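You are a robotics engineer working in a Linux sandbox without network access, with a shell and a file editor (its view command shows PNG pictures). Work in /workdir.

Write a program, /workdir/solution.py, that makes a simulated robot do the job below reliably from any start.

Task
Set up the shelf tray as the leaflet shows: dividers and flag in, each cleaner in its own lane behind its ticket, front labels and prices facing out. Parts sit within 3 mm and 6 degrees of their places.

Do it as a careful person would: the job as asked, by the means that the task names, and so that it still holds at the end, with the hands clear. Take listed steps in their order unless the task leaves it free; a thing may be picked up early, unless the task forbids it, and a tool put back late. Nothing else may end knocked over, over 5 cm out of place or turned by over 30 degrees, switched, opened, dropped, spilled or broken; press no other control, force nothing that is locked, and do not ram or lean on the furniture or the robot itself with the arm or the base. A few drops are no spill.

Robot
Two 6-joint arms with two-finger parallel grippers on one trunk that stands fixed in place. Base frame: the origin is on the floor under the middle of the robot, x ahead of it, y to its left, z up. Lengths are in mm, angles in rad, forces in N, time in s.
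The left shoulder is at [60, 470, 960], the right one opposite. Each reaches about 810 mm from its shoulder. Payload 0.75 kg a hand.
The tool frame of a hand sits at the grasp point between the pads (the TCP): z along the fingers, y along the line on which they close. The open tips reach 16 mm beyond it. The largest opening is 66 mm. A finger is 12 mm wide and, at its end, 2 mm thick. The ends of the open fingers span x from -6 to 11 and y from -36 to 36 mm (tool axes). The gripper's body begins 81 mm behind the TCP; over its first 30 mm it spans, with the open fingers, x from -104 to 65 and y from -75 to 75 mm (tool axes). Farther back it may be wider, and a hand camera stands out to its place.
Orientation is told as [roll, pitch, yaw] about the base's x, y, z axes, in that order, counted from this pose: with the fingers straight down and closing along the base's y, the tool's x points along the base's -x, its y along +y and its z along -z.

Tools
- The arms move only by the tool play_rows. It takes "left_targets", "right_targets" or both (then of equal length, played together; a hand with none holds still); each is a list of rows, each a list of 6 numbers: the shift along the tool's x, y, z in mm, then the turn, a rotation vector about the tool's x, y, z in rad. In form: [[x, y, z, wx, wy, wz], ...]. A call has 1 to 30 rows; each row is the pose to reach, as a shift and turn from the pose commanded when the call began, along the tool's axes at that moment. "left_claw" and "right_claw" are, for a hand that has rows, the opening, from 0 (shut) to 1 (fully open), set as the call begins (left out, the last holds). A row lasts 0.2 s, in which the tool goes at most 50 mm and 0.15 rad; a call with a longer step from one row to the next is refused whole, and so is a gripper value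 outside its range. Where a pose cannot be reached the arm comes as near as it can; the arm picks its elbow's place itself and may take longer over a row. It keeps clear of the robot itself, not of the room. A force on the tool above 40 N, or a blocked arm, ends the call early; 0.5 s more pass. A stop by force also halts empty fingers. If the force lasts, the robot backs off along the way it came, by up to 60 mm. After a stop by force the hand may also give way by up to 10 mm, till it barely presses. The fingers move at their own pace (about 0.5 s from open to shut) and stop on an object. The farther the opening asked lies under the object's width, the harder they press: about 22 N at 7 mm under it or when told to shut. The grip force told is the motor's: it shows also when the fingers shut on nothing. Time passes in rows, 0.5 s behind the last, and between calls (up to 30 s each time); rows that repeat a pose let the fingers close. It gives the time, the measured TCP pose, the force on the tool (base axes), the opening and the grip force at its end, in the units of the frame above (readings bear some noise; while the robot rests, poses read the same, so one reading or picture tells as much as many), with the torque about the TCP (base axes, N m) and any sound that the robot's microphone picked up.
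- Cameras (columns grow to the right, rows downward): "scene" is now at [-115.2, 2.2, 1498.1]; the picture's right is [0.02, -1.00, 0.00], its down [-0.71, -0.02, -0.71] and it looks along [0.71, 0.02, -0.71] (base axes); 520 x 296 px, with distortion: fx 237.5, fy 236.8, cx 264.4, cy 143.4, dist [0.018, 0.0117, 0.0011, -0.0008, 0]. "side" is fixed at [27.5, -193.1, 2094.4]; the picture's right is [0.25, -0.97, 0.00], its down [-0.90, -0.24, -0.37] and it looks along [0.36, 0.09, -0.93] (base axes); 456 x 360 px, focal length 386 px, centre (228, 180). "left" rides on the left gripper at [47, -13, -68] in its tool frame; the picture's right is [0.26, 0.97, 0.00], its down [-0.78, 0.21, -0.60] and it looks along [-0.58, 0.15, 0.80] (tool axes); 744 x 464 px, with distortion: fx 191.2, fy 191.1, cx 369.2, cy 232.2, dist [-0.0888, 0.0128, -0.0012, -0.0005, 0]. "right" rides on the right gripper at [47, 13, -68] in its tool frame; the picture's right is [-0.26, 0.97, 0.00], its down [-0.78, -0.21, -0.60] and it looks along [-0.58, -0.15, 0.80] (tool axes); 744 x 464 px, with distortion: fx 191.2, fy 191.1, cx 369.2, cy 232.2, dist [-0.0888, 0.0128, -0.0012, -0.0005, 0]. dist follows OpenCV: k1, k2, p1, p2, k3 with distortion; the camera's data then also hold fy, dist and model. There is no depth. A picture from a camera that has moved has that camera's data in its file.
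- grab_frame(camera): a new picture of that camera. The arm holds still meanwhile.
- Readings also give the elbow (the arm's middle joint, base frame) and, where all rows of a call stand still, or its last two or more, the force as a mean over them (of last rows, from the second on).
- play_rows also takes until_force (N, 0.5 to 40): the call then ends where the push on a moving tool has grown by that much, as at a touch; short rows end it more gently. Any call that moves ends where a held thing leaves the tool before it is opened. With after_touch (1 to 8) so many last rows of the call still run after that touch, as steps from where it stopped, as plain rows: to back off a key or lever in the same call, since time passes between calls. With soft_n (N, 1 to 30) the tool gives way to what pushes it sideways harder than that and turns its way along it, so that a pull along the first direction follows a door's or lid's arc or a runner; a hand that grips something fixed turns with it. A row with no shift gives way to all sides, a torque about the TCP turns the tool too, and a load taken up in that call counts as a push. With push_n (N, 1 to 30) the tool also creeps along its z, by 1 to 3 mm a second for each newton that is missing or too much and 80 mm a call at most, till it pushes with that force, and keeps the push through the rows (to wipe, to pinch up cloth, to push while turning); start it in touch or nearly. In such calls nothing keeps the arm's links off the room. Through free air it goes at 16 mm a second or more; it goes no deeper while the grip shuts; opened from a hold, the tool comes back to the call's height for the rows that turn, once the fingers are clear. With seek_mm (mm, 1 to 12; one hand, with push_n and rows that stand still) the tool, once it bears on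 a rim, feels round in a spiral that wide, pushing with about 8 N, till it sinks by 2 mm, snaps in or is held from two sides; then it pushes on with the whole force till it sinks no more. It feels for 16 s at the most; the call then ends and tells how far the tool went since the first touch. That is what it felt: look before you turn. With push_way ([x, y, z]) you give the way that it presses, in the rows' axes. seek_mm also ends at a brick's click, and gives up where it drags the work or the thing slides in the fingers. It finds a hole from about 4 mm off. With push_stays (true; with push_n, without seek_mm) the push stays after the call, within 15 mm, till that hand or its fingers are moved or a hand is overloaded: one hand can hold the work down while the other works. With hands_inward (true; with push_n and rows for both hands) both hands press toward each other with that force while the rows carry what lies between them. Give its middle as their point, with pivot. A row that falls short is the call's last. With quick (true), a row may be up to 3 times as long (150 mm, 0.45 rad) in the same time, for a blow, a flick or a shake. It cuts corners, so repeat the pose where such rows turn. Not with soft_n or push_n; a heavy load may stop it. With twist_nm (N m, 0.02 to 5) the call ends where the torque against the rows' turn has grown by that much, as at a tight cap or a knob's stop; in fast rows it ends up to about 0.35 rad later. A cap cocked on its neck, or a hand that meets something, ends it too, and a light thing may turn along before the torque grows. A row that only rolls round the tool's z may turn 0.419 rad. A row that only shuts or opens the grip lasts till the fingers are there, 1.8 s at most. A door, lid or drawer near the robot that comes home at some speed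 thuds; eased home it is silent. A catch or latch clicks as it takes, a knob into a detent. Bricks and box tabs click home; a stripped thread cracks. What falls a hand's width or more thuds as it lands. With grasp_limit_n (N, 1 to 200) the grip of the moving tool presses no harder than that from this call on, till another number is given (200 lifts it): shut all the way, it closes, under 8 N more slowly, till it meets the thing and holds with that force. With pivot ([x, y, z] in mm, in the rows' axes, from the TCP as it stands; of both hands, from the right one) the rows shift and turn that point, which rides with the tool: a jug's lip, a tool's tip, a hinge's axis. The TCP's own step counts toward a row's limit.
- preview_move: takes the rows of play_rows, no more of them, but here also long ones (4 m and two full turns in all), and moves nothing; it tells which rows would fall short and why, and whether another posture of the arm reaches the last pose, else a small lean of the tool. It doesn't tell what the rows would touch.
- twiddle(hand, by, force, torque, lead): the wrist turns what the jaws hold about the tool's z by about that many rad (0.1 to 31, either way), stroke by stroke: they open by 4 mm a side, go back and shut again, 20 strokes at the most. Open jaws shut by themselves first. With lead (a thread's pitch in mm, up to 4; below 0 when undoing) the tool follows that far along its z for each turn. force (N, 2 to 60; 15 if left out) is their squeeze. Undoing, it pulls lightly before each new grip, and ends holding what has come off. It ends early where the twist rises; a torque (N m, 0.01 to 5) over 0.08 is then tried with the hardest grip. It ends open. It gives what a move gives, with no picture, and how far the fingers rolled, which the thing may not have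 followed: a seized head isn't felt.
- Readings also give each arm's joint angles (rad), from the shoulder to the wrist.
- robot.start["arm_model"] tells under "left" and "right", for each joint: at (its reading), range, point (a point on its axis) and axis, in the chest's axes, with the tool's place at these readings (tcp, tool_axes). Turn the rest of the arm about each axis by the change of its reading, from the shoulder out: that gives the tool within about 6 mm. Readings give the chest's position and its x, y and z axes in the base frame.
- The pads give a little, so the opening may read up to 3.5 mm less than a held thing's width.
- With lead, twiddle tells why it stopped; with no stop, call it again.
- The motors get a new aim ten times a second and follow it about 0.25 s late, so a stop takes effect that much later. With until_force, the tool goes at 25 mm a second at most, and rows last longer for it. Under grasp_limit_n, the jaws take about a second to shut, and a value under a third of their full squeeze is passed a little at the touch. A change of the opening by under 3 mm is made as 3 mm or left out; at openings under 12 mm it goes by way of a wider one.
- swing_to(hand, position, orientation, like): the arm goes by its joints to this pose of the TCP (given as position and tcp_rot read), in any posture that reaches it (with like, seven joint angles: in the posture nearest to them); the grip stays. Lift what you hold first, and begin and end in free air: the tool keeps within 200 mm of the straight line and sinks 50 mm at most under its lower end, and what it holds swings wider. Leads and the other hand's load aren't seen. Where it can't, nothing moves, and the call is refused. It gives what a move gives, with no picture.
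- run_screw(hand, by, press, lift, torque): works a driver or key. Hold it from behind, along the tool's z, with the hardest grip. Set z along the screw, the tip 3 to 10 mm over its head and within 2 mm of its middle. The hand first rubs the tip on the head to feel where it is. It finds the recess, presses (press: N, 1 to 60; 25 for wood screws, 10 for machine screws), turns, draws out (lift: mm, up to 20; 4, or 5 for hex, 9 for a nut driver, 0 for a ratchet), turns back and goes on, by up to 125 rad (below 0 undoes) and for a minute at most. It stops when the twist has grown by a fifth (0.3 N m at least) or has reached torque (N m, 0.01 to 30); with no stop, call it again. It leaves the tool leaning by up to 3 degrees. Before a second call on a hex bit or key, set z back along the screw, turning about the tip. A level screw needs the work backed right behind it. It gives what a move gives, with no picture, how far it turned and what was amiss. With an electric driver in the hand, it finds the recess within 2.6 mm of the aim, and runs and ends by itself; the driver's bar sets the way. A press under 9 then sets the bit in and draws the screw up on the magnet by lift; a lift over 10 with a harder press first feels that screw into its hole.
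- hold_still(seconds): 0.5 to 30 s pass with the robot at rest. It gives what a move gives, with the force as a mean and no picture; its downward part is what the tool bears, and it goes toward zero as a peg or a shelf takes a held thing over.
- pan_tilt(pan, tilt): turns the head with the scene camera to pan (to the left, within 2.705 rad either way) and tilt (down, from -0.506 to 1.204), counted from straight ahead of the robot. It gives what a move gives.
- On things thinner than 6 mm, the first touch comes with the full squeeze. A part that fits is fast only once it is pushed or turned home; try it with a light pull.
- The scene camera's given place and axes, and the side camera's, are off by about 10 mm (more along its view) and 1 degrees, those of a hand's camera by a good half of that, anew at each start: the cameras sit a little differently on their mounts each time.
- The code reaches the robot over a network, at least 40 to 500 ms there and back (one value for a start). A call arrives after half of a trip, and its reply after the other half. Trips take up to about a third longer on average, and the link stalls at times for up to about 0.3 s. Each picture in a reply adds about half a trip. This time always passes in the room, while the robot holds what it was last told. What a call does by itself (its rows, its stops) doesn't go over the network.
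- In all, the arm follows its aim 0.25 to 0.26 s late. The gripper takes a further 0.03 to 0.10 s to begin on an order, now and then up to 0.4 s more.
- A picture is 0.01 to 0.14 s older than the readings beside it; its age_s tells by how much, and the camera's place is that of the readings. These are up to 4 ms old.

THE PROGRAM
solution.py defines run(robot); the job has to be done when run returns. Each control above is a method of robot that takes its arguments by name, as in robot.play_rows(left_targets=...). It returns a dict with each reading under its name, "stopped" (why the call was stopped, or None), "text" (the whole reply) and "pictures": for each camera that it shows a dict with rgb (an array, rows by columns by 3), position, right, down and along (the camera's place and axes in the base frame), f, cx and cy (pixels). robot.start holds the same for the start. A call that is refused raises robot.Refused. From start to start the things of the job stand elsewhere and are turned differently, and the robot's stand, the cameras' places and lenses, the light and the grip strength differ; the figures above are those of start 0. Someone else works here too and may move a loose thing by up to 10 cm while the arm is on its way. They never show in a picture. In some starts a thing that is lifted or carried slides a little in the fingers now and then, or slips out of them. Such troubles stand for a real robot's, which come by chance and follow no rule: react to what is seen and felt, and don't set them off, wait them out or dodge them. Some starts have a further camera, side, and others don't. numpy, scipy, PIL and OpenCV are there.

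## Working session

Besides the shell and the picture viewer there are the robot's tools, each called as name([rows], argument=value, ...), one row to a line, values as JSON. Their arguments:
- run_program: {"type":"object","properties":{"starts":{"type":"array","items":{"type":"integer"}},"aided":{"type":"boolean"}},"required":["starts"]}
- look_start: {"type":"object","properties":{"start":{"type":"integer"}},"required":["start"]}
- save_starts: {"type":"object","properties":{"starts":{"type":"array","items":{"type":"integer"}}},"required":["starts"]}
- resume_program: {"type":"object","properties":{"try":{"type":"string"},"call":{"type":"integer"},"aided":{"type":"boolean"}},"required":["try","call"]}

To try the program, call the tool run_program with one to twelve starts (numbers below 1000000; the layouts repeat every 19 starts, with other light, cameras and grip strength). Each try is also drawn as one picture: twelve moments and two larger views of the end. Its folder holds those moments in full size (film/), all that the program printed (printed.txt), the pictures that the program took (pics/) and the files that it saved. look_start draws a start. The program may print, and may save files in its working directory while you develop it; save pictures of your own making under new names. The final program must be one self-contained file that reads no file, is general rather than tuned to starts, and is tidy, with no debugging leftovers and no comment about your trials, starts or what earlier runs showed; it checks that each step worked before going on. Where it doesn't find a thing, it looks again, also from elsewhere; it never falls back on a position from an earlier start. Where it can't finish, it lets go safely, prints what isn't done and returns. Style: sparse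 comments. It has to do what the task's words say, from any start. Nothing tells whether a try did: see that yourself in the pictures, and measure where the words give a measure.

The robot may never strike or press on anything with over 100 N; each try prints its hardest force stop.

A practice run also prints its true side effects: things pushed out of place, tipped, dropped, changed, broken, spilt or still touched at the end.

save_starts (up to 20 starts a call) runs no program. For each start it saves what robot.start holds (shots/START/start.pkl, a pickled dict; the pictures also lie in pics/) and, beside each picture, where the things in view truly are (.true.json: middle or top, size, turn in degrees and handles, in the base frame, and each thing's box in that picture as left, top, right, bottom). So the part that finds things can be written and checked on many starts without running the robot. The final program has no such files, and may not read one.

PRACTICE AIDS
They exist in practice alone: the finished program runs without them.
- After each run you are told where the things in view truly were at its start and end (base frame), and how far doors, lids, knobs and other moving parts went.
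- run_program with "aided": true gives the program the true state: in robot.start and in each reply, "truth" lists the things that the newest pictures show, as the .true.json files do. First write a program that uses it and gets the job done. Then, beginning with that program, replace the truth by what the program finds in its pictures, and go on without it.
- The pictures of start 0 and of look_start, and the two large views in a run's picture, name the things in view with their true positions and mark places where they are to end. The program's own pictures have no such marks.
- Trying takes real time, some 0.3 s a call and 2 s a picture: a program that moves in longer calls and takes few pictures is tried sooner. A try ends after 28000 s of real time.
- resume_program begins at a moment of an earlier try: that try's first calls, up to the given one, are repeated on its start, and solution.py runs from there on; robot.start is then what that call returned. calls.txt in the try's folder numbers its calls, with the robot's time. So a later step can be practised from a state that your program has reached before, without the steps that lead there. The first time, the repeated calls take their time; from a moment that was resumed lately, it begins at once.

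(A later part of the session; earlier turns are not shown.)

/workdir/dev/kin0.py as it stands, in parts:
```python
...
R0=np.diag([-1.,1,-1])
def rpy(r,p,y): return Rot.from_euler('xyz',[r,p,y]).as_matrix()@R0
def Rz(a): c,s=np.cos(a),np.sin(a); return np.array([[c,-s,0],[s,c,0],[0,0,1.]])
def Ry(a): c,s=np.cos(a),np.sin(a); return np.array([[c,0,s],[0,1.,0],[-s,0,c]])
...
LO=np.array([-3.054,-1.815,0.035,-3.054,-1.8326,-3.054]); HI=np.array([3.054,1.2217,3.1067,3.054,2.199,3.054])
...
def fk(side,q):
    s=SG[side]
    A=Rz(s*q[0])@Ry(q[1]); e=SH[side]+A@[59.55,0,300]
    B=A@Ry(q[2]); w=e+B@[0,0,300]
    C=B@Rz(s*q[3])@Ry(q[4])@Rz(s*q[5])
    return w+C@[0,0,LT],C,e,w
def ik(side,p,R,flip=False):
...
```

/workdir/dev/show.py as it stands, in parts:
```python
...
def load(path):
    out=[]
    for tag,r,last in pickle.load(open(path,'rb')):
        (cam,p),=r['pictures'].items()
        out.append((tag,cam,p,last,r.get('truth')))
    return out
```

View /workdir/tmp/a.png

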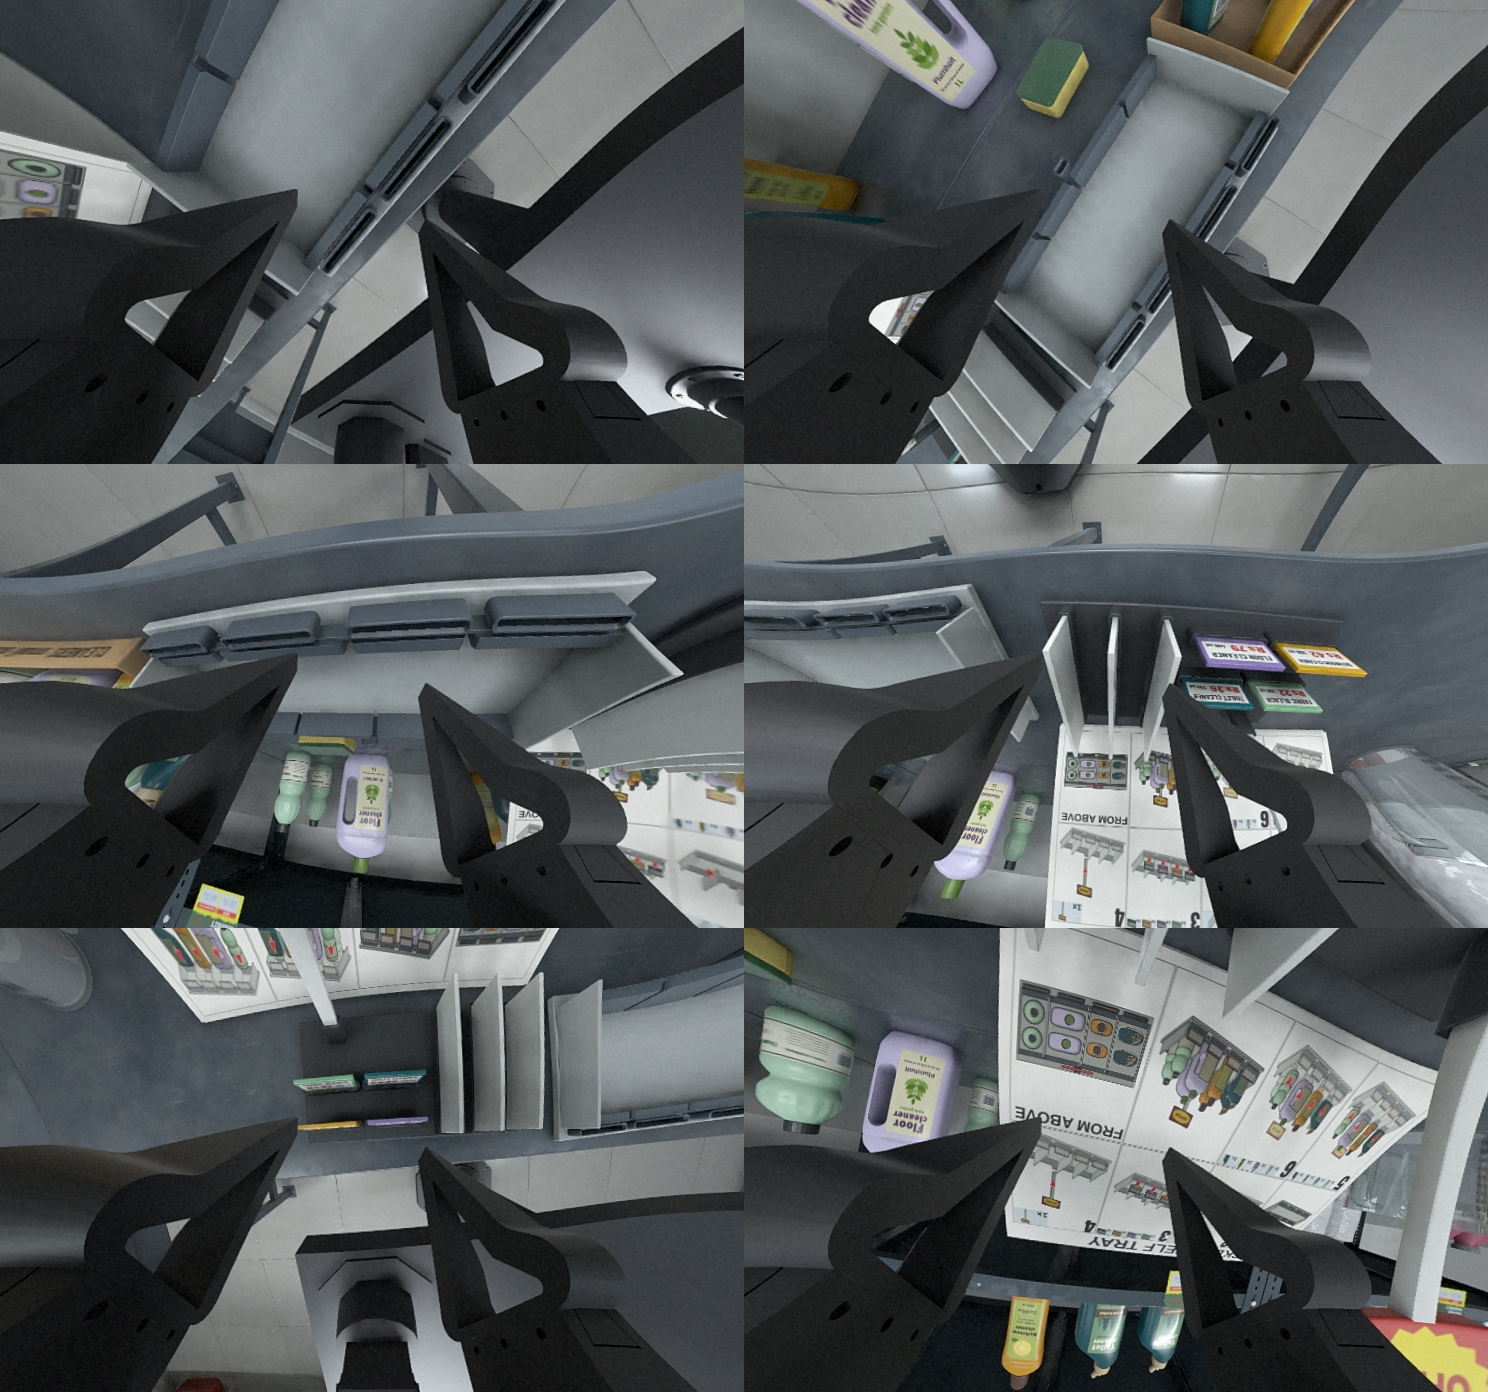

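View /workdir/tmp/b.png

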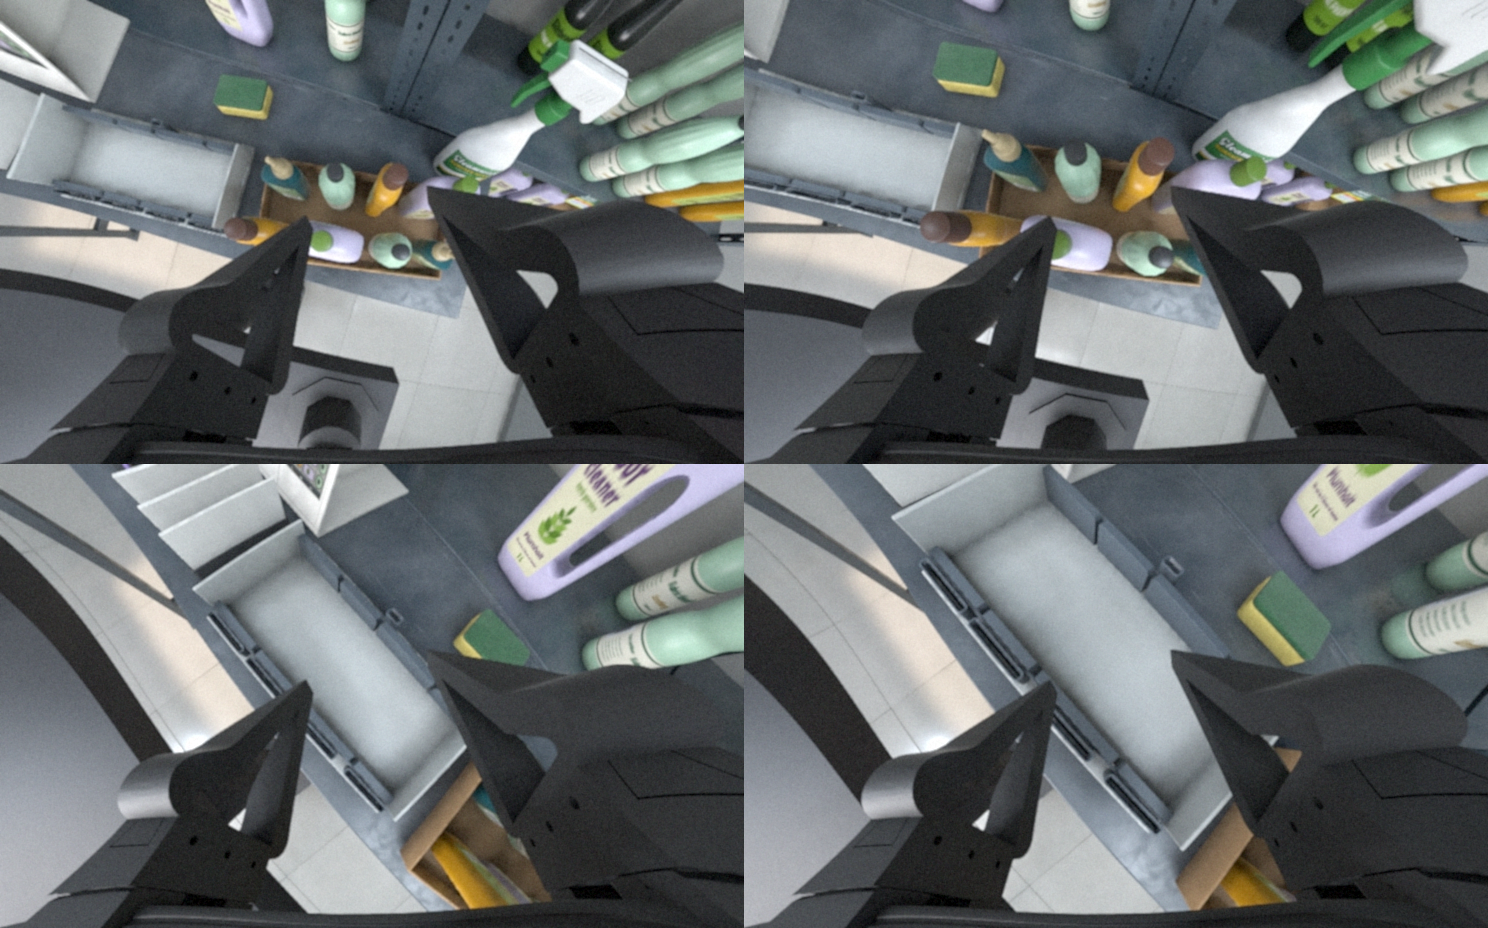

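```bash
cd /workdir; cat runs/005_start5/printed.txt | cut -c1-200 | head -90; cat > tmp/sharp.py <<'E'
import pickle,numpy as np,cv2
for i in range(19):
    s=pickle.load(open(f'shots/{i}/start.pkl','rb')); o=[]
    for c in ('left','right','scene'):
        g=s['pictures'][c]['rgb'].astype(np.float32).mean(2)
        a=np.hypot(cv2.Sobel(g,5,1,0,ksize=1),cv2.Sobel(g,5,0,1,ksize=1)); b=cv2.GaussianBlur(g,(0,0),2); b=np.hypot(cv2.Sobel(b,5,1,0,ksize=1),cv2.Sobel(b,5,0,1,ksize=1))
        m=b>np.percentile(b,98); o.append((round(float(np.percentile(a[m],80)/np.percentile(b[m],80)),2),round(float(np.median(a)),1),int(np.percentile(g,90))))
    print(i,o)
E
python3 tmp/sharp.py
```

```text
left cmd [ 330.  400. 1170.] err [-1.1  2.4 -0.2] [-1.65 -0.19  0.06  1.69  0.44 -1.28] F [4.1, -0.6, 4.3] None []
left cmd [ 315.2  617.8 1155.4] err [-1.7  1.7 -5.3] [-2.21  0.26  0.37  3.71  0.54 -3.11] F [3.4, 0.9, 3.6] None []
left cmd [ 250.  700. 1150.] err [-0.4  3.1 -8.4] [-1.95  1.01  0.29  3.88  0.44 -3.18] F [1.9, 3.3, 3.1] None []
right cmd [ 271.3 -719.3 1131.6] err [ 1.   0.1 -0.2] [ 0.04  0.14 -0.11  0.35  0.11 -0.5 ] F [3.9, -2.7, 3.3] None []
right cmd [ 250. -700. 1150.] err [-0.3  1.1  1. ] [-0.35 -0.25  0.    1.19  0.15 -1.17] F [3.0, -1.9, 4.0] None []
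left cmd [ 250.  700. 1150.] err [-0.6  2.6 -9.5] [-1.95  0.95  0.57  3.82  0.27 -3.06] F [0.9, 1.5, 1.5] None []
right cmd [ 250. -700. 1150.] err [-0.3  1.3  0.4] [-0.35 -0.25  0.12  1.19  0.04 -1.17] F [2.1, -2.5, 2.3] None []
left cmd [ 250.  700. 1150.] err [-1.   2.9 -9.6] [-1.95  0.84  0.57  3.48  0.15 -2.89] F [0.5, 1.8, 2.5] None []
right cmd [ 250. -700. 1150.] err [-0.5  1.3  0.1] [-0.46 -0.36  0.17  1.42 -0.02 -1.4 ] F [1.7, -2.0, 3.6] None []
left cmd [ 250.  700. 1150.] err [-0.3  3.2 -9. ] [-1.95  0.84  0.69  3.88 -0.13 -3.06] F [2.6, 1.3, 2.5] None []
right cmd [ 250. -700. 1150.] err [-1.7  0.8 -0.6] [-0.23 -0.36  0.29  0.39 -0.02 -0.08] F [-0.5, -1.4, -1.6] None []
left cmd [ 250.  700. 1150.] err [-1.1  3.  -9.7] [-2.24  0.84  0.69  4.4   0.04 -3.58] F [1.3, 0.1, -0.5] None []
right cmd [ 250. -700. 1150.] err [-1.4  1.2 -0.5] [-0.63 -0.36  0.29  1.48 -0.02 -1.69] F [1.3, -1.1, 1.2] None []
left cmd [ 330.  400. 1200.] err [-1.9  4.  -5.9] [-2.6  -0.61  1.12  3.5   0.08 -2.93] F [1.1, 0.1, -4.4] None []
left cmd [ 300.   50. 1150.] err [-2.8  2.6 -1.1] [ 0.1  -0.6   0.91  1.05  0.03 -0.87] F [-2.5, 4.3, -1.6] None []
right cmd [ 330. -400. 1200.] err [-0.5  0.8 -7.4] [ 1.75 -0.04  0.95 -3.03 -0.15  2.34] F [1.0, -0.2, -4.2] None []
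right cmd [ 300.  -60. 1130.] err [ -2.2  -3.2 -13.7] [ 0.38  0.07  1.67 -6.66 -0.03  5.7 ] F [-2.2, -5.3, -0.8] None []
right cmd [ 300.  -60. 1130.] err [ -1.   -1.4 -12. ] [ 0.38  0.36  1.04 -6.94  0.2   6.54] F [-2.7, -4.6, -2.9] None []
right cmd [ 300.  -60. 1130.] err [ -1.2  -0.6 -12.5] [ 0.44  0.47  0.92 -6.94  0.25  6.3 ] F [-2.5, -2.9, -0.3] None []
left cmd [ 270.   20. 1230.] err [ 0.2  3.2 -1.6] [-0.32 -0.65  1.11  0.47 -0.61 -0.51] F [-2.9, 6.5, -4.7] None []
right cmd [ 300.  -60. 1130.] err [ -1.3  -0.1 -12.1] [ 0.38  0.59  0.75 -4.77  0.25  3.62] F [-1.1, -1.3, -1.6] None []
right cmd [ 300.  -60. 1130.] err [ -0.7  -0.4 -11.7] [ 0.44  0.59  0.75 -7.75  0.25  6.9 ] F [-1.6, -3.3, -1.2] None []
right cmd [ 330. -400. 1200.] err [-0.4  1.8 -1.4] [ 1.41 -0.04  0.26 -1.83 -0.15  1.08] F [3.4, 1.7, 2.7] None []
left cmd [ 373.3   84.9 1076. ] err [-1.   1.1  2.3] [-0.15 -0.6   0.55  0.33 -0.39 -0.26] F [-1.6, 3.2, -0.6] None []
left cmd [351.9 124.2 956. ] err [-0.7 -2.5  5.3] [ 0.17 -0.49 -0.13  0.3  -0.11  0.11] F [0.5, -0.5, 3.6] None []
left cmd [339.4  53.7 941. ] err [-1.   0.4  3.4] [ 0.08 -0.39 -0.12  0.14  0.41  0.11] F [-3.0, 6.0, -0.4] None []
left cmd [342.9  20.  941.1] err [0.  3.2 1.3] [-0.3  -0.45  0.47  0.4   0.16  0.18] F [-3.1, 6.3, 0.4] None []
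left cmd [343.  -13.9 941.1] err [0.1 2.8 0.8] [-0.1  -0.35  0.27 -0.04  0.42  0.37] F [-2.0, 7.0, -0.2] None []
left cmd [342.2 -26.3 941. ] err [-0.3  2.5  1. ] [-0.04 -0.44  0.55 -0.11 -0.01  0.23] F [-4.3, 6.7, 0.6] None []
left cmd [315.1  32.8 941. ] err [ 1.1 -2.3 -5.8] [-0.18  1.12 -0.76  0.48  0.09 -0.55] F [3.8, -8.0, -1.7] None []
left cmd [385.   35.3 976. ] err [ -1.7   1.4 -12.4] [ 0.12  1.09  0.18 -0.07  0.48  0.4 ] F [0.6, -2.1, -3.8] None []
left cmd [465.  38. 961.] err [-2.3  3.   0.6] [-0.16 -0.65  0.71  1.03  0.06 -0.29] F [-3.9, 5.5, 0.6] None []
left cmd [494.3  59.1 961. ] err [0.9 0.4 3.4] [-0.19 -0.26 -0.11  0.94 -0.15 -0.92] F [0.6, -1.4, 1.7] None []
left cmd [476.7 -11.6 961. ] err [-2.   0.3  0.4] [ 0.04 -0.34  0.43  0.42 -0.15 -0.29] F [-3.8, 4.1, 0.2] None []
left cmd [481.3  45.7 973.6] err [ -0.1  -3.  -10.6] [ 0.21  1.35 -0.52  0.17  0.06 -0.24] F [7.2, -7.5, -1.9] None []
left cmd [475.9 101.3 983.4] err [ 0.6 -2.7 -9. ] [ 0.15  1.32 -0.43  0.15 -0.08 -0.2 ] F [6.4, -5.9, -1.1] None []
left cmd [472.2 118.3 986. ] err [-0.3 -2.2 -8.3] [ 0.07  1.01 -0.05  0.88 -0.13 -0.53] F [5.7, -6.5, -1.7] None []
left cmd [ 404.3   55.9 1036. ] err [ -0.7   2.5 -12.5] [-0.17  0.52  1.14  0.27 -0.69 -0.11] F [1.0, -1.2, -4.3] None []
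left cmd [ 404.3   55.9 1036. ] err [-1.4  1.6  0.6] [-0.08 -0.49  0.56  0.27 -0.21 -0.16] F [-5.8, 7.6, -2.8] None []
left cmd [ 404.3   55.9 1036. ] err [-0.9  1.   0.8] [-0.14 -0.32  0.28  0.38  0.02  0.06] F [-3.3, 4.7, -1.8] None []
left cmd [454.3  57.7 956. ] err [-0.1  1.5  1.5] [-0.26 -0.24 -0.01  0.71  0.2  -0.39] F [-3.3, 5.3, 0.4] None []
left cmd [354.4  54.2 956. ] err [ 0.5 -1.5 -7.7] [-0.03  0.98 -0.23  0.22 -0.31 -0.1 ] F [4.2, -7.9, -1.3] None []
left cmd [ 404.3   55.9 1056. ] err [  1.1   0.7 -13.8] [-0.26  0.94  0.76  0.38 -0.31 -0.41] F [1.1, -1.7, -3.9] None []
left cmd [ 335.6  383.3 1076. ] err [ 3.  -1.7 -1.7] [-0.41  0.74 -0.23  0.81 -0.35 -0.51] F [5.0, -2.2, 2.6] None []
left cmd [363.5 322.3 986. ] err [-0.2  0.   2.2] [-0.5  -0.61  0.32  1.02 -0.41 -0.83] F [0.8, 0.0, 3.3] None []
left cmd [378.  451.9 976. ] err [ 0.2 -2.3 -5.4] [-0.28  0.87  0.15  1.29 -0.24 -0.85] F [6.0, -0.4, 1.4] None []
left cmd [426.6 410.1 986. ] err [-4.3  0.6 -4.5] [-0.63 -0.15  0.9   1.53  0.02 -0.51] F [-5.6, 0.6, -1.7] None []
left cmd [ 358.   452.6 1046. ] err [ 3.7 -0.7 -2.9] [-0.73  0.88 -0.13  1.35 -0.5  -0.75] F [5.8, -1.0, 0.3] None []
left cmd [ 358.1  452.6 1045.9] err [ 0.5  0.1 -3.4] [-1.08  0.51  0.08  1.88 -0.11 -1.74] F [5.4, -0.3, 2.2] None []
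left cmd [ 358.   452.6 1046. ] err [ 0.1  0.2 -3.6] [-1.14  0.43  0.28  2.   -0.28 -1.78] F [5.3, -0.3, 2.4] None []
left cmd [368.  452.2 976. ] err [-0.5 -1.4  1.1] [-0.35 -0.21  0.01  1.19 -0.07 -0.97] F [0.4, -0.2, 3.4] None []
left cmd [363.5 322.3 986. ] err [-3.9  1.2 -1.7] [-0.4  -0.59  0.91  1.13 -0.38 -0.69] F [-3.8, 2.0, -1.7] None []
left cmd [ 364.5  352.3 1076. ] err [-0.9  0.  -7.9] [-0.62  0.35  1.03  1.13 -0.64 -0.85] F [0.8, -0.6, -2.9] None []
left cmd [ 364.5  352.3 1076. ] err [-1.   1.2 -3.9] [-0.85 -0.05  0.63  1.36 -0.35 -0.57] F [0.9, -0.9, 1.1] None []
left cmd [ 364.5  352.3 1076. ] err [-1.   1.  -3.8] [-0.62 -0.05  0.63  1.02 -0.35 -0.64] F [1.1, -0.7, -0.6] None []
left cmd [ 483.8  328.1 1036. ] err [-2.9  3.9 -3.6] [-0.68 -0.36  0.61  2.22 -0.16 -1.72] F [-5.4, 2.2, -1.3] None []
left cmd [ 523.4  316.7 1026. ] err [-3.4  0.9 -3.5] [-0.22 -0.33  0.74  1.24 -0.45 -0.73] F [-5.1, 2.8, -0.9] None []
left cmd [ 538.4  316.2 1016. ] err [-3.   1.  -3.1] [-0.32 -0.4   0.91  0.92 -0.89 -0.28] F [-5.3, 3.1, -0.8] None []
left cmd [ 538.4  316.2 1036. ] err [ -1.1   0.  -14. ] [-0.32  0.87  1.06  0.89 -0.98 -0.35] F [0.2, -0.3, -4.2] None []
left cmd [ 364.5  352.3 1076. ] err [ 2.2 -0.4 -1.9] [-0.74  0.41  0.11  1.13 -0.52 -0.64] F [4.8, -2.7, 1.4] None []
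0 [(2.39, 5.0, 163), (1.83, 5.0, 164), (2.39, 5.1, 172)]
1 [(2.25, 2.4, 147), (2.33, 3.7, 152), (2.89, 8.7, 185)]
2 [(2.2, 1.9, 125), (2.45, 3.0, 124), (2.54, 5.0, 142)]
3 [(2.02, 3.1, 127), (1.89, 2.7, 134), (2.95, 4.2, 116)]
4 [(1.8, 3.8, 166), (2.31, 2.2, 129), (2.56, 4.6, 116)]
5 [(2.44, 4.1, 151), (2.36, 3.3, 120), (2.54, 4.9, 130)]
6 [(2.17, 2.4, 147), (1.83, 1.9, 164), (2.9, 3.4, 123)]
7 [(2.55, 3.5, 150), (1.91, 2.4, 127), (2.83, 3.7, 142)]
8 [(1.91, 4.8, 148), (1.83, 2.4, 123), (2.6, 5.7, 137)]
9 [(2.0, 2.1, 167), (2.1, 5.3, 153), (2.67, 5.0, 160)]
10 [(2.12, 2.3, 116), (2.43, 2.2, 101), (2.76, 5.2, 120)]
11 [(2.11, 2.7, 118), (2.17, 2.3, 134), (2.52, 5.7, 146)]
12 [(1.75, 3.9, 124), (2.59, 3.3, 107), (3.14, 6.9, 137)]
13 [(2.13, 2.5, 157), (2.35, 5.0, 137), (2.76, 5.1, 150)]
14 [(2.04, 1.9, 134), (1.96, 3.5, 167), (3.1, 6.7, 145)]
15 [(2.46, 3.4, 183), (2.33, 4.7, 188), (2.64, 4.3, 128)]
16 [(2.24, 1.9, 140), (2.22, 4.5, 124), (3.14, 5.8, 132)]
17 [(2.08, 4.7, 175), (2.64, 2.5, 138), (2.73, 5.0, 145)]
18 [(1.86, 2.1, 169), (2.3, 2.7, 134), (2.77, 7.0, 168)]
```

```bash
cd /workdir; cat > dev/base1.py <<'E'
def pose(az,tilt,roll=0):
    return Rz(np.radians(az))@Ry(-np.radians(tilt))@R0@Rz(np.radians(roll))
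LOG=[]; CALLS=[]
def dump():
    pickle.dump(LOG,open('log.pkl','wb')); pickle.dump(CALLS,open('calls.pkl','wb'))
LAST={}
class Arm:
    def __init__(s,robot,name):
        s.r=robot; s.n=name; LAST['r']={k:v for k,v in robot.start.items() if k!='pictures'}
        s.sync()
    @property
    def last(s): return LAST['r']
    def sync(s):
        s.p,s.R=s.meas(); s.q=ik(s.n,s.p,s.R)
    def meas(s):
        return np.array(s.last[s.n+'_position'],float), rpy(*s.last[s.n+'_tcp_rot'])
    def play(s,tag='',**a):
        r=s.r.play_rows(**a); LAST['r']={k:v for k,v in r.items() if k!='pictures'}
        CALLS.append((tag,s.n,a,s.p.copy(),s.R.copy(),s.last))
        pm,Rm=s.meas(); odd=[(k,v) for k,v in s.last.items() if not k.startswith(('left_','right_','time','stopped','text','truth','chest','head'))]
        print(len(CALLS),tag,s.n,'t',r['time_s'],'at',pm.round(1),'cmd',s.p.round(1),'F',r[s.n+'_wrist_force'],'gap',r[s.n+'_finger_gap'],r[s.n+'_gripper_force'],r['stopped'],odd)
        return r
    def go(s,p,R=None,claw=None,v=35,w=0.12,hold=0,lin=False,tag='',**kw):
        R=s.R if R is None else R
        p=np.array(p,float); q=ik(s.n,p,R)
        assert q is not None and (q>LO).all() and (q<HI).all(),(p,q)
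        n=1
        while True:
            if lin:
                rv=Rot.from_matrix(s.R.T@R).as_rotvec()
                P=[(s.p+(p-s.p)*i/n,s.R@Rot.from_rotvec(rv*i/n).as_matrix()) for i in range(n+1)]
            else: P=[fk(s.n,s.q+(q-s.q)*i/n)[:2] for i in range(n+1)]
            if all(np.linalg.norm(a[0]-b[0])<v and Rot.from_matrix(a[1].T@b[1]).magnitude()<w for a,b in zip(P,P[1:])): break
            n+=1
        P=P[1:]+[P[-1]]*hold
        while P:
            part,P=P[:22],P[22:]
            rows=[[float(x) for x in np.r_[s.R.T@(a-s.p),Rot.from_matrix(s.R.T@B).as_rotvec()]] for a,B in part]
            a={s.n+'_targets':rows}
            if claw is not None: a[s.n+'_claw']=claw
            s.p,s.R=part[-1]; s.q=ik(s.n,s.p,s.R)
            s.play(tag,**a,**kw)
            if s.last['stopped']: print(s.last['text']); s.sync(); break
        return s.last
    def to(s,p,R=None,n=2,**kw):
        R=s.R if R is None else R; p=np.array(p,float)
        s.go(p,R,**kw)
        for i in range(n):
            pm,Rm=s.meas()
            if np.linalg.norm(p-pm)<1.5: break
            s.go(s.p+(p-pm),R@Rm.T@s.R,tag='fix',lin=True)
    def claw(s,c,**kw): return s.play('claw',**{s.n+'_targets':[[0.]*6]*4,s.n+'_claw':c},**kw)
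    def snap(s,tag,cam=None,name=None):
        r=s.r.grab_frame(camera=cam or s.n)
        LOG.append((tag,dict(r),dict(s.last)))
        print('  pic',len(LOG)-1,tag,[(t['name'],t['centre'],t['yaw'],t['tilt']) for t in r.get('truth',[]) if name and name in t['name']])
        return r
E
cat > tmp/run3.py <<'E'
def run(robot):
    try:
        T=robot.start['truth']; tr=[t for t in T if t['name']=='shelf tray'][0]
        (bottles if tr['centre'][0]<420 else parts)(robot,T)
    finally: dump()
def fr(t):
    a=t['yaw']+90
    return lambda u,v,z: np.array([*t['centre'][:2],876])+Rz(np.radians(a))@[u,v,z], a
def find(T,name,key=lambda t:t['centre'][0]): return min([t for t in T if name in t['name']],key=key)
def bottles(robot,T):
    L=Arm(robot,'left'); R=Arm(robot,'right'); tr,ta=fr(find(T,'shelf tray'))
    R.go([300,-350,1180],pose(20,25,0)); R.snap('carton')
    L.go([280,200,1120],pose(-60,60,0))
    spot=tr(-25,-115,0)
    for name,dz,dv in (('bathroom',10,0),('floor',10,4),('bleach',9,0),('toilet',25,5)):
        t=find(T,name); f,a=fr(t); top=t['foot_top_z'][1]-876; g=f(0,dv,top-dz+6)
        R.go(g+[0,0,50],pose(a,0,0),claw=1); R.snap('above',name=name)
        R.to(g,lin=True); R.snap('around',name=name); R.claw(0); R.snap('shut',name=name)
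        R.go(g+[0,0,95],lin=True,v=20); R.snap('lifted',name=name); robot.hold_still(seconds=1)
        h=spot+[0,0,top-dz+6+66]; R.go(h,pose(20,0,0),v=25)
        L.to(spot+[-18,66,66+top/2+20],pose(-75,60,0))
        for ro in (-130,-90,-45,0,45,90,135,180):
            R.go(h,pose(20,0,ro)); L.snap('turn',name=name)
        L.go([280,200,1120],pose(-60,60,0))
        R.go(h,pose(20,0,0)); R.go(g+[0,0,95],pose(a,0,0),v=25); R.go(g+[0,0,15],lin=True,v=20)
        R.go(g+[0,0,-15],lin=True,v=3,until_force=5,tag='down'); R.go(R.p,hold=2,tag='stay'); R.snap('down',name=name); R.claw(1); R.go(g+[0,0,60],lin=True); R.snap('left',name=name)
    for name,dz,dv,ro,tilt,v,az0,az1 in (('bathroom',10,0,0,50,-30,45,48),('floor',10,4,160,40,-115,35,45)):
        t=find(T,name); f,a=fr(t); top=t['foot_top_z'][1]-876; g=f(0,dv,top-dz); ro=180*(ro>0); P=pose(az0,tilt,ro)
        if ro: P=pose(az0-25,tilt,ro); az1-=25
        if ik('right',g,P)[5]*R.q[5]<-1 or abs(ik('right',g,P)[5])>3: P=pose(az0+25,tilt,ro); az1+=50
        R.go(g+[0,0,60]-40*P[:,2],P); R.go(g-40*P[:,2],lin=True); R.snap('above',name=name)
        R.to(g,lin=True); R.snap('around',name=name); R.claw(0); R.snap('shut',name=name)
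        R.go(g+[0,0,100],lin=True,v=20); R.snap('lifted',name=name)
        h=tr(0,v,12+top-dz-4); Q=pose(az1,tilt,ro)
        R.go(h+[0,0,90],Q,v=25); R.snap('over',name=name); R.to(h+[0,0,15],lin=True,v=20); R.snap('low',name=name)
        L.go(tr(-60,v+110,130),pose(-60,40,0)); L.snap('low',name=name)
        R.go(h+[0,0,-15],lin=True,v=3,until_force=5,tag='down'); R.snap('down',name=name); L.snap('down',name=name); R.claw(1); R.snap('open',name=name); L.snap('open',name=name)
        R.go(R.p-50*Q[:,2],lin=True); R.snap('left',name=name); R.go(R.p+[0,0,60]); L.go([280,200,1120],pose(-60,60,0))
def parts(robot,T):
    L=Arm(robot,'left'); R=Arm(robot,'right'); tr,ta=fr(find(T,'shelf tray')); rng=np.random.default_rng(0)
    R.go([280,-300,1180],pose(40,45,0))
    c=tr(-20,60,130); L.go(c,pose(-20,30,0)); q0=L.q.copy()
    for i in range(60):
        q=L.q+(q0-L.q)*.3+np.radians(rng.normal(size=6)*[.3,.7,.7,.8,.8,.8])*(1,1,2)[i%3]; p,P=fk('left',q)[:2]
        L.go(p,P,tag='id',hold=3*(i%10==9))
        if i%4==0: L.snap('id')
    R.go(tr(-110,-30,130),pose(55,45,0))
    t=find(T,'divider',lambda t:t['centre'][1]); f,a=fr(t); g=f(-20,0,73-6); P=pose(a,30,0); name='divider'
    L.go(g+[0,0,90],P,claw=.4); L.go(g+[0,0,30],lin=True); L.snap('above',name=name); L.to(g,lin=True); L.snap('around',name=name); L.claw(0); L.snap('shut',name=name)
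    L.go(g+[0,0,25],lin=True,v=5); L.snap('lift',name=name); L.go(g+[0,0,90],lin=True,v=20); L.snap('lifted',name=name)
    h=tr(-20,79.2,77-6); Q=pose(ta,30,0); L.go(h+[0,0,90],Q); L.to(h+[0,0,40],lin=True); L.snap('over',name=name); R.snap('over',name=name)
    def insert(h,name):
        L.go(h+[0,0,-12],lin=True,v=3,until_force=6,tag='down'); L.snap('touch',name=name); R.snap('touch',name=name)
        L.go(L.p,hold=2,tag='stay')
        r=L.play('seek',left_targets=[[0.]*6]*5,push_n=10,seek_mm=8,push_way=[float(x) for x in L.R.T@[0,0,-1]]); print(r['text']); L.sync(); L.snap('seek',name=name); R.snap('seek',name=name)
        L.go(L.p,hold=2,tag='stay')
        L.claw(.3); L.go(L.p+[0,0,60],lin=True,v=15); L.snap('left',name=name); R.snap('left',name=name)
    insert(h,name)
    t=find(T,'teal'); f,a=fr(t); g=f(0,0,58-4); P=pose(a-90,15,0); name='teal'
    L.go(g+[0,0,90],P,claw=.4); L.go(g+[0,0,30],lin=True); L.snap('above',name=name); L.to(g,lin=True); L.snap('around',name=name); L.claw(0); L.snap('shut',name=name)
    L.go(g+[0,0,25],lin=True,v=5); L.snap('lift',name=name); L.go(g+[0,0,100],lin=True,v=20); L.snap('lifted',name=name)
    h=tr(-80.4,121.2,62-4); Q=pose(ta-90,15,0); L.go(h+[0,0,90],Q); L.to(h+[0,0,28],lin=True); L.snap('over',name=name); R.snap('over',name=name)
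    insert(h,name)
    t=find(T,'flag'); f,a=fr(t); name='flag'
    L.go(f(-120,0,200),pose(a,60,0),claw=1); L.snap('flag',name=name); L.go(f(-60,20,180),pose(a-10,60,0)); L.snap('flag',name=name)
    g=f(0,0,140); P=pose(a,65,0); L.go(g-40*P[:,2],P,claw=.6); L.snap('above',name=name); L.to(g,lin=True); L.snap('around',name=name); L.claw(0); L.snap('shut',name=name)
    L.go(g+[0,0,25],lin=True,v=5); L.snap('lift',name=name); L.go(g+[0,0,70],lin=True,v=20); L.go(g+[-70,0,80],lin=True); L.snap('lifted',name=name)
    h=tr(0,110,140+80); L.go(h,pose(ta,65,0)); L.snap('over',name=name); R.snap('over',name=name)
    R.go(tr(-60,-20,200),pose(60,60,0)); R.snap('flag',name=name); R.go(tr(-60,20,220),pose(60,60,0)); R.snap('flag',name=name)
    L.go(tr(-20,110,160),pose(ta,65,0)); L.claw(1); L.go(L.p+[-40,0,60]); L.snap('dropped',name=name)
E
cat dev/kin0.py dev/base1.py tmp/run3.py > solution.py
cat > tmp/dry.py <<'E'
import sys,pickle,numpy as np,json,glob,os,io,contextlib
sys.path.insert(0,'/workdir')
import solution as S
st=pickle.load(open(f'shots/{sys.argv[1]}/start.pkl','rb'))
st['truth']=[t for f in glob.glob(f'shots/{sys.argv[1]}/pics/*.true.json') for t in json.load(open(f))['things']]
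st['stopped']=None; st['text']=''
class Fake:
    start=st
    def play_rows(s,**k):
        for n in ('left','right'):
            if n+'_targets' in k:
                r=np.array(k[n+'_targets'][-1]); R=S.rpy(*st[n+'_tcp_rot']); st[n+'_position']=list(st[n+'_position']+R@r[:3])
                st[n+'_tcp_rot']=list(S.Rot.from_matrix(R@S.Rot.from_rotvec(r[3:]).as_matrix()@S.R0).as_euler('xyz'))
        return st
    def grab_frame(s,**k): return {}
    def __getattr__(s,n): return lambda **k: s.start
os.chdir('tmp')
with contextlib.redirect_stdout(io.StringIO()): S.run(Fake())
print('ok',len(S.CALLS),len(S.LOG))
E
python3 tmp/dry.py 17 2>&1 | tail -8; python3 tmp/dry.py 15 2>&1 | tail -8
```

```text
    ~~~~~~~~~~~~~~~~~~~~~~~~~~~~~~~~~~~~~~~~~~~^^^^^^^^^
  File "/workdir/solution.py", line 107, in bottles
    h=spot+[0,0,top-dz+6+66]; R.go(h,pose(20,0,0),v=25)
                              ~~~~^^^^^^^^^^^^^^^^^^^^^
  File "/workdir/solution.py", line 56, in go
    assert q is not None and (q>LO).all() and (q<HI).all(),(p,q)
           ^^^^^^^^^^^^^^^^^^^^^^^^^^^^^^^^^^^^^^^^^^^^^^^
AssertionError: (array([ 358.01083436,  -76.4187951 , 1121.        ]), None)
ok 105 53
```

```bash
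cd /workdir; sed -i 's/spot=tr(-25,-115,0)/spot=tr(-25,-105,0)/; s/h=spot+\[0,0,top-dz+6+66\]; R.go(h,pose(20,0,0),v=25)/h=spot+[0,0,top-dz+6+36]; R.go(spot+[0,0,top-dz+6+80],pose(40,10,20),v=25); R.go(h,pose(20,0,0),v=25)/; s/66+top\/2+20\]/36+top\/2+20]/; s/R.go(h,pose(20,0,0)); R.go(g+\[0,0,95\]/R.go(h,pose(20,0,0)); R.go(spot+[0,0,top-dz+6+80],pose(40,10,20)); R.go(g+[0,0,95]/' tmp/run3.py; cat dev/kin0.py dev/base1.py tmp/run3.py > solution.py; python3 tmp/dry.py 17 2>&1 | tail -8
```

```text
ok 137 81
```

run_program(starts=[17,15], aided=true)

```text
start 17: the program ran to its end; ended at 357 s after 240 calls; force stops 0; side effects: ln floor0 is still touched; picture: runs/006_start17/film.png
truly, at the start (base frame, mm): shelf tray middle [381.0, 39.0, 904.0], turned -89.0 degrees; lane divider middle [379.0, 355.0, 916.0], turned -91.0 degrees; lane divider middle [378.0, 315.0, 916.0], turned -91.0 degrees; lane divider middle [377.0, 275.0, 916.0], turned -91.0 degrees; teal price ticket middle [371.0, 412.0, 909.0], turned -91.0 degrees; yellow price ticket middle [327.0, 484.0, 909.0], turned -91.0 degrees; purple price ticket middle [326.0, 413.0, 909.0], turned -91.0 degrees; green price ticket middle [372.0, 483.0, 909.0], turned -91.0 degrees; offer flag middle [432.0, 471.0, 1001.0], turned -91.0 degrees; small bathroom cleaner bottle middle [394.0, -212.0, 969.0], turned -92.0 degrees; small floor cleaner jug middle [381.0, -305.0, 973.0], turned -103.0 degrees; small bleach bottle middle [368.0, -395.0, 956.0], turned -28.0 degrees; small toilet cleaner bottle middle [359.0, -471.0, 959.0], turned -122.0 degrees; small toilet cleaner bottle middle [478.0, -228.0, 959.0], turned 74.0 degrees; small bleach bottle middle [467.0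, -312.0, 956.0], turned -138.0 degrees; small bathroom cleaner bottle middle [457.0, -382.0, 969.0], turned -18.0 degrees
truly, at the end (base frame, mm): shelf tray middle [381.0, 39.0, 904.0], turned -89.0 degrees; lane divider middle [379.0, 355.0, 916.0], turned -91.0 degrees; lane divider middle [378.0, 315.0, 916.0], turned -91.0 degrees; lane divider middle [377.0, 275.0, 916.0], turned -91.0 degrees; teal price ticket middle [371.0, 412.0, 909.0], turned -91.0 degrees; yellow price ticket middle [327.0, 484.0, 909.0], turned -91.0 degrees; purple price ticket middle [326.0, 413.0, 909.0], turned -91.0 degrees; green price ticket middle [372.0, 483.0, 909.0], turned -91.0 degrees; offer flag middle [432.0, 471.0, 1001.0], turned -91.0 degrees; small bathroom cleaner bottle middle [434.0, -216.0, 918.0], turned -24.0 degrees; small floor cleaner jug middle [238.0, -374.0, 883.0], turned -66.0 degrees; small bleach bottle middle [348.0, -433.0, 914.0], turned 7.0 degrees; small toilet cleaner bottle middle [408.0, -509.0, 928.0], turned -173.0 degrees; small toilet cleaner bottle middle [479.0, -227.0, 959.0], turned 74.0 degrees; small bleach bottle middle [467.0, -312.0, 956.0], turned -138.0 degrees; small bathroom cleaner bottle middle [458.0, -382.0, 969.0], turned -18.0 degrees
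('small floor cleaner jug', [238.0, -374.0, 883.0], -66.0, 115)]
146  right t 340.4 at [ 381.1  -73.7 1152.7] cmd [ 383.  -76. 1154.] F [-3.6, -6.7, -5.0] gap 0.0 22.6 None [("right joints allow a turn about the tool's z of", [5.411, -0.524])]
  pic 73 over [('small floor cleaner jug', [238.0, -374.0, 883.0], -66.0, 115)]
147  right t 342.1 at [ 383.5  -72.2 1068.9] cmd [ 383.  -76. 1079.] F [4.7, 8.1, 1.4] gap 0.0 22.5 None [("right joints allow a turn about the tool's z of", [5.236, -0.698])]
148 fix right t 343.0 at [ 381.3  -74.7 1079.1] cmd [ 382.5  -79.8 1089.1] F [4.4, 8.6, 1.5] gap 0.0 22.8 None [("right joints allow a turn about the tool's z of", [5.236, -0.698])]
149 fix right t 343.8 at [ 383.7  -76.4 1079. ] cmd [ 384.2  -81.  1089. ] F [4.3, 7.6, 1.9] gap 0.0 22.4 None [("right joints allow a turn about the tool's z of", [5.236, -0.698])]
  pic 74 low [('small floor cleaner jug', [238.0, -374.0, 883.0], -66.0, 115)]
150  left t 346.2 at [ 319.    31.5 1006.5] cmd [ 321.1   33.  1006. ] F [-2.5, 6.3, -2.2] gap 65.9 0.1 None [("left joints allow a turn about the tool's z of", [2.967, -2.967])]
  pic 75 low [('small floor cleaner jug', [238.0, -374.0, 883.0], -66.0, 115)]
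151 down right t 349.9 at [ 383.7  -76.  1051.4] cmd [ 383.  -76. 1049.] F [0.6, -0.1, 3.5] gap 0.0 22.9 None [("right joints allow a turn about the tool's z of", [5.236, -0.873])]
  pic 76 down [('small floor cleaner jug', [238.0, -374.0, 883.0], -66.0, 115)]
  pic 77 down [('small floor cleaner jug', [238.0, -374.0, 883.0], -66.0, 115)]
152 claw right t 352.3 at [ 383.1  -74.5 1050.1] cmd [ 383.  -76. 1049.] F [-0.3, -1.3, 1.5] gap 65.7 0.0 None [("right joints allow a turn about the tool's z of", [5.236, -0.873])]
  pic 78 open [('small floor cleaner jug', [238.0, -374.0, 883.0], -66.0, 115)]
  pic 79 open [('small floor cleaner jug', [238.0, -374.0, 883.0], -66.0, 115)]
153  right t 353.8 at [ 354.3  -83.6 1077.7] cmd [ 352.8  -87.  1087.3] F [2.1, 5.3, -0.2] gap 65.7 0.1 None [("right joints allow a turn about the tool's z of", [5.236, -0.873])]
  pic 80 left [('small floor cleaner jug', [238.0, -374.0, 883.0], -66.0, 115)]
154  right t 355.1 at [ 352.3  -84.7 1136.9] cmd [ 352.8  -87.  1147.3] F [-0.2, 0.4, -2.5] gap 65.7 0.0 None [("right joints allow a turn about the tool's z of", [5.236, -0.698])]
155  left t 357.2 at [ 279.1  196.  1117.5] cmd [ 280.  200. 1120.] F [2.4, -2.3, 2.4] gap 65.9 0.0 None [("left joints allow a turn about the tool's z of", [2.269, -3.665])]

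start 15: the program ran to its end; ended at 202 s after 166 calls; force stops 0; side effects: none; picture: runs/006_start15/film.png
truly, at the start (base frame, mm): shelf tray middle [472.0, 49.0, 904.0], turned -92.0 degrees; lane divider middle [442.0, 361.0, 916.0], turned -91.0 degrees; lane divider middle [441.0, 321.0, 916.0], turned -91.0 degrees; lane divider middle [440.0, 281.0, 916.0], turned -91.0 degrees; teal price ticket middle [433.0, 418.0, 909.0], turned -91.0 degrees; yellow price ticket middle [390.0, 490.0, 909.0], turned -91.0 degrees; purple price ticket middle [388.0, 419.0, 909.0], turned -91.0 degrees; green price ticket middle [435.0, 489.0, 909.0], turned -91.0 degrees; offer flag middle [495.0, 477.0, 1001.0], turned -91.0 degrees; small bathroom cleaner bottle middle [417.0, -195.0, 969.0], turned -84.0 degrees; small floor cleaner jug middle [417.0, -289.0, 973.0], turned -95.0 degrees; small bleach bottle middle [417.0, -380.0, 956.0], turned -20.0 degrees; small toilet cleaner bottle middle [418.0, -456.0, 959.0], turned -114.0 degrees; small toilet cleaner bottle middle [503.0, -199.0, 959.0], turned 82.0 degrees; small bleach bottle middle [503.0, -284.0, 956.0], turned -130.0 degrees; small bathroom cleaner bottle middle [503.0, -355.0, 969.0], turned -10.0 degrees
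truly, at the end (base frame, mm): shelf tray middle [472.0, 49.0, 904.0], turned -92.0 degrees; lane divider middle [464.0, 391.0, 916.0], turned -97.0 degrees; lane divider middle [459.0, 351.0, 917.0], turned -97.0 degrees; lane divider middle [475.0, 102.0, 913.0], turned -4.0 degrees; teal price ticket middle [397.0, 186.0, 923.0], turned -93.0 degrees; purple price ticket middle [417.0, 455.0, 909.0], turned -97.0 degrees; green price ticket middle [470.0, 519.0, 909.0], turned -97.0 degrees; offer flag middle [529.0, 501.0, 1001.0], turned -97.0 degrees; small bathroom cleaner bottle middle [417.0, -195.0, 969.0], turned -84.0 degrees; small floor cleaner jug middle [417.0, -289.0, 973.0], turned -95.0 degrees; small bleach bottle middle [417.0, -380.0, 956.0], turned -20.0 degrees; small toilet cleaner bottle middle [418.0, -456.0, 959.0], turned -114.0 degrees; small toilet cleaner bottle middle [503.0, -199.0, 959.0], turned 82.0 degrees; small bleach bottle middle [503.0, -284.0, 956.0], turned -130.0 degrees; small bathroom cleaner bottle middle [503.0, -355.0, 969.0], turned -10.0 degrees; small floor cleaner jug middle [505.0, -443.0, 973.0], turned -82.0 degrees
73.3 1021.6] F [-4.8, 0.4, -2.0] gap 39.8 0.3 None [("left joints allow a turn about the tool's z of", [0.349, -5.934])]
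  pic 44 around [('offer flag', [532.0, 501.0, 1002.0], -97.0, 1)]
104 claw left t 182.3 at [ 497.   474.5 1016.8] cmd [ 498.4  473.3 1021.6] F [-1.2, -0.9, -0.4] gap 0.0 25.4 None [("left joints allow a turn about the tool's z of", [0.349, -5.934])]
  pic 45 shut [('offer flag', [529.0, 501.0, 1001.0], -97.0, 0)]
105  left t 184.7 at [ 493.8  475.5 1030.6] cmd [ 495.  477. 1041.] F [1.9, 1.7, -3.3] gap 0.0 25.5 None [("left joints allow a turn about the tool's z of", [0.698, -5.585])]
  pic 46 lift [('offer flag', [529.0, 501.0, 1001.0], -97.0, 0)]
106  left t 186.8 at [ 493.5  477.4 1075.1] cmd [ 495.  477. 1086.] F [1.3, -2.1, -1.8] gap 0.0 25.9 None [("left joints allow a turn about the tool's z of", [2.443, -3.84])]
107  left t 188.2 at [ 426.   477.6 1094.7] cmd [ 425.  477. 1096.] F [6.1, 0.3, 1.0] gap 0.0 25.1 None [("left joints allow a turn about the tool's z of", [2.618, -3.491])]
  pic 47 lifted [('offer flag', [529.0, 501.0, 1001.0], -97.0, 0)]
108  left t 192.2 at [ 474.4  162.3 1095.8] cmd [ 475.8  158.9 1096. ] F [-3.3, 4.7, -0.3] gap 0.0 25.6 None [("left joints allow a turn about the tool's z of", [4.538, -1.571])]
  pic 48 over [('offer flag', [529.0, 501.0, 1001.0], -97.0, 0)]
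  pic 49 over [('offer flag', [529.0, 501.0, 1001.0], -97.0, 0)]
109  right t 194.7 at [ 408.3   29.1 1044. ] cmd [ 411.3   31.1 1076. ] F [0.4, 0.1, -2.6] gap 65.9 0.1 None [("right joints allow a turn about the tool's z of", [3.316, -2.793])]
  pic 50 flag [('offer flag', [529.0, 501.0, 1001.0], -97.0, 0)]
110  right t 196.5 at [ 409.    67.9 1082.2] cmd [ 412.7   71.1 1096. ] F [-5.3, -8.4, -2.9] gap 65.9 0.0 None [("right joints allow a turn about the tool's z of", [3.142, -2.793])]
  pic 51 flag [('offer flag', [529.0, 501.0, 1001.0], -97.0, 0)]
111  left t 198.2 at [ 459.7  165.  1047.7] cmd [ 455.9  159.6 1036. ] F [2.3, -0.3, 7.3] gap 0.0 25.4 None [("left joints allow a turn about the tool's z of", [4.712, -1.222])]
112 claw left t 200.2 at [ 459.8  165.  1046.7] cmd [ 455.9  159.6 1036. ] F [1.6, 1.9, 6.0] gap 65.9 0.1 None [("left joints allow a turn about the tool's z of", [4.712, -1.222])]
113  left t 201.7 at [ 416.4  159.3 1087.1] cmd [ 415.9  159.6 1096. ] F [1.0, -0.6, -4.1] gap 65.9 0.0 None [("left joints allow a turn about the tool's z of", [4.538, -1.396])]
  pic 52 dropped [('offer flag', [529.0, 501.0, 1001.0], -97.0, 0)]
```

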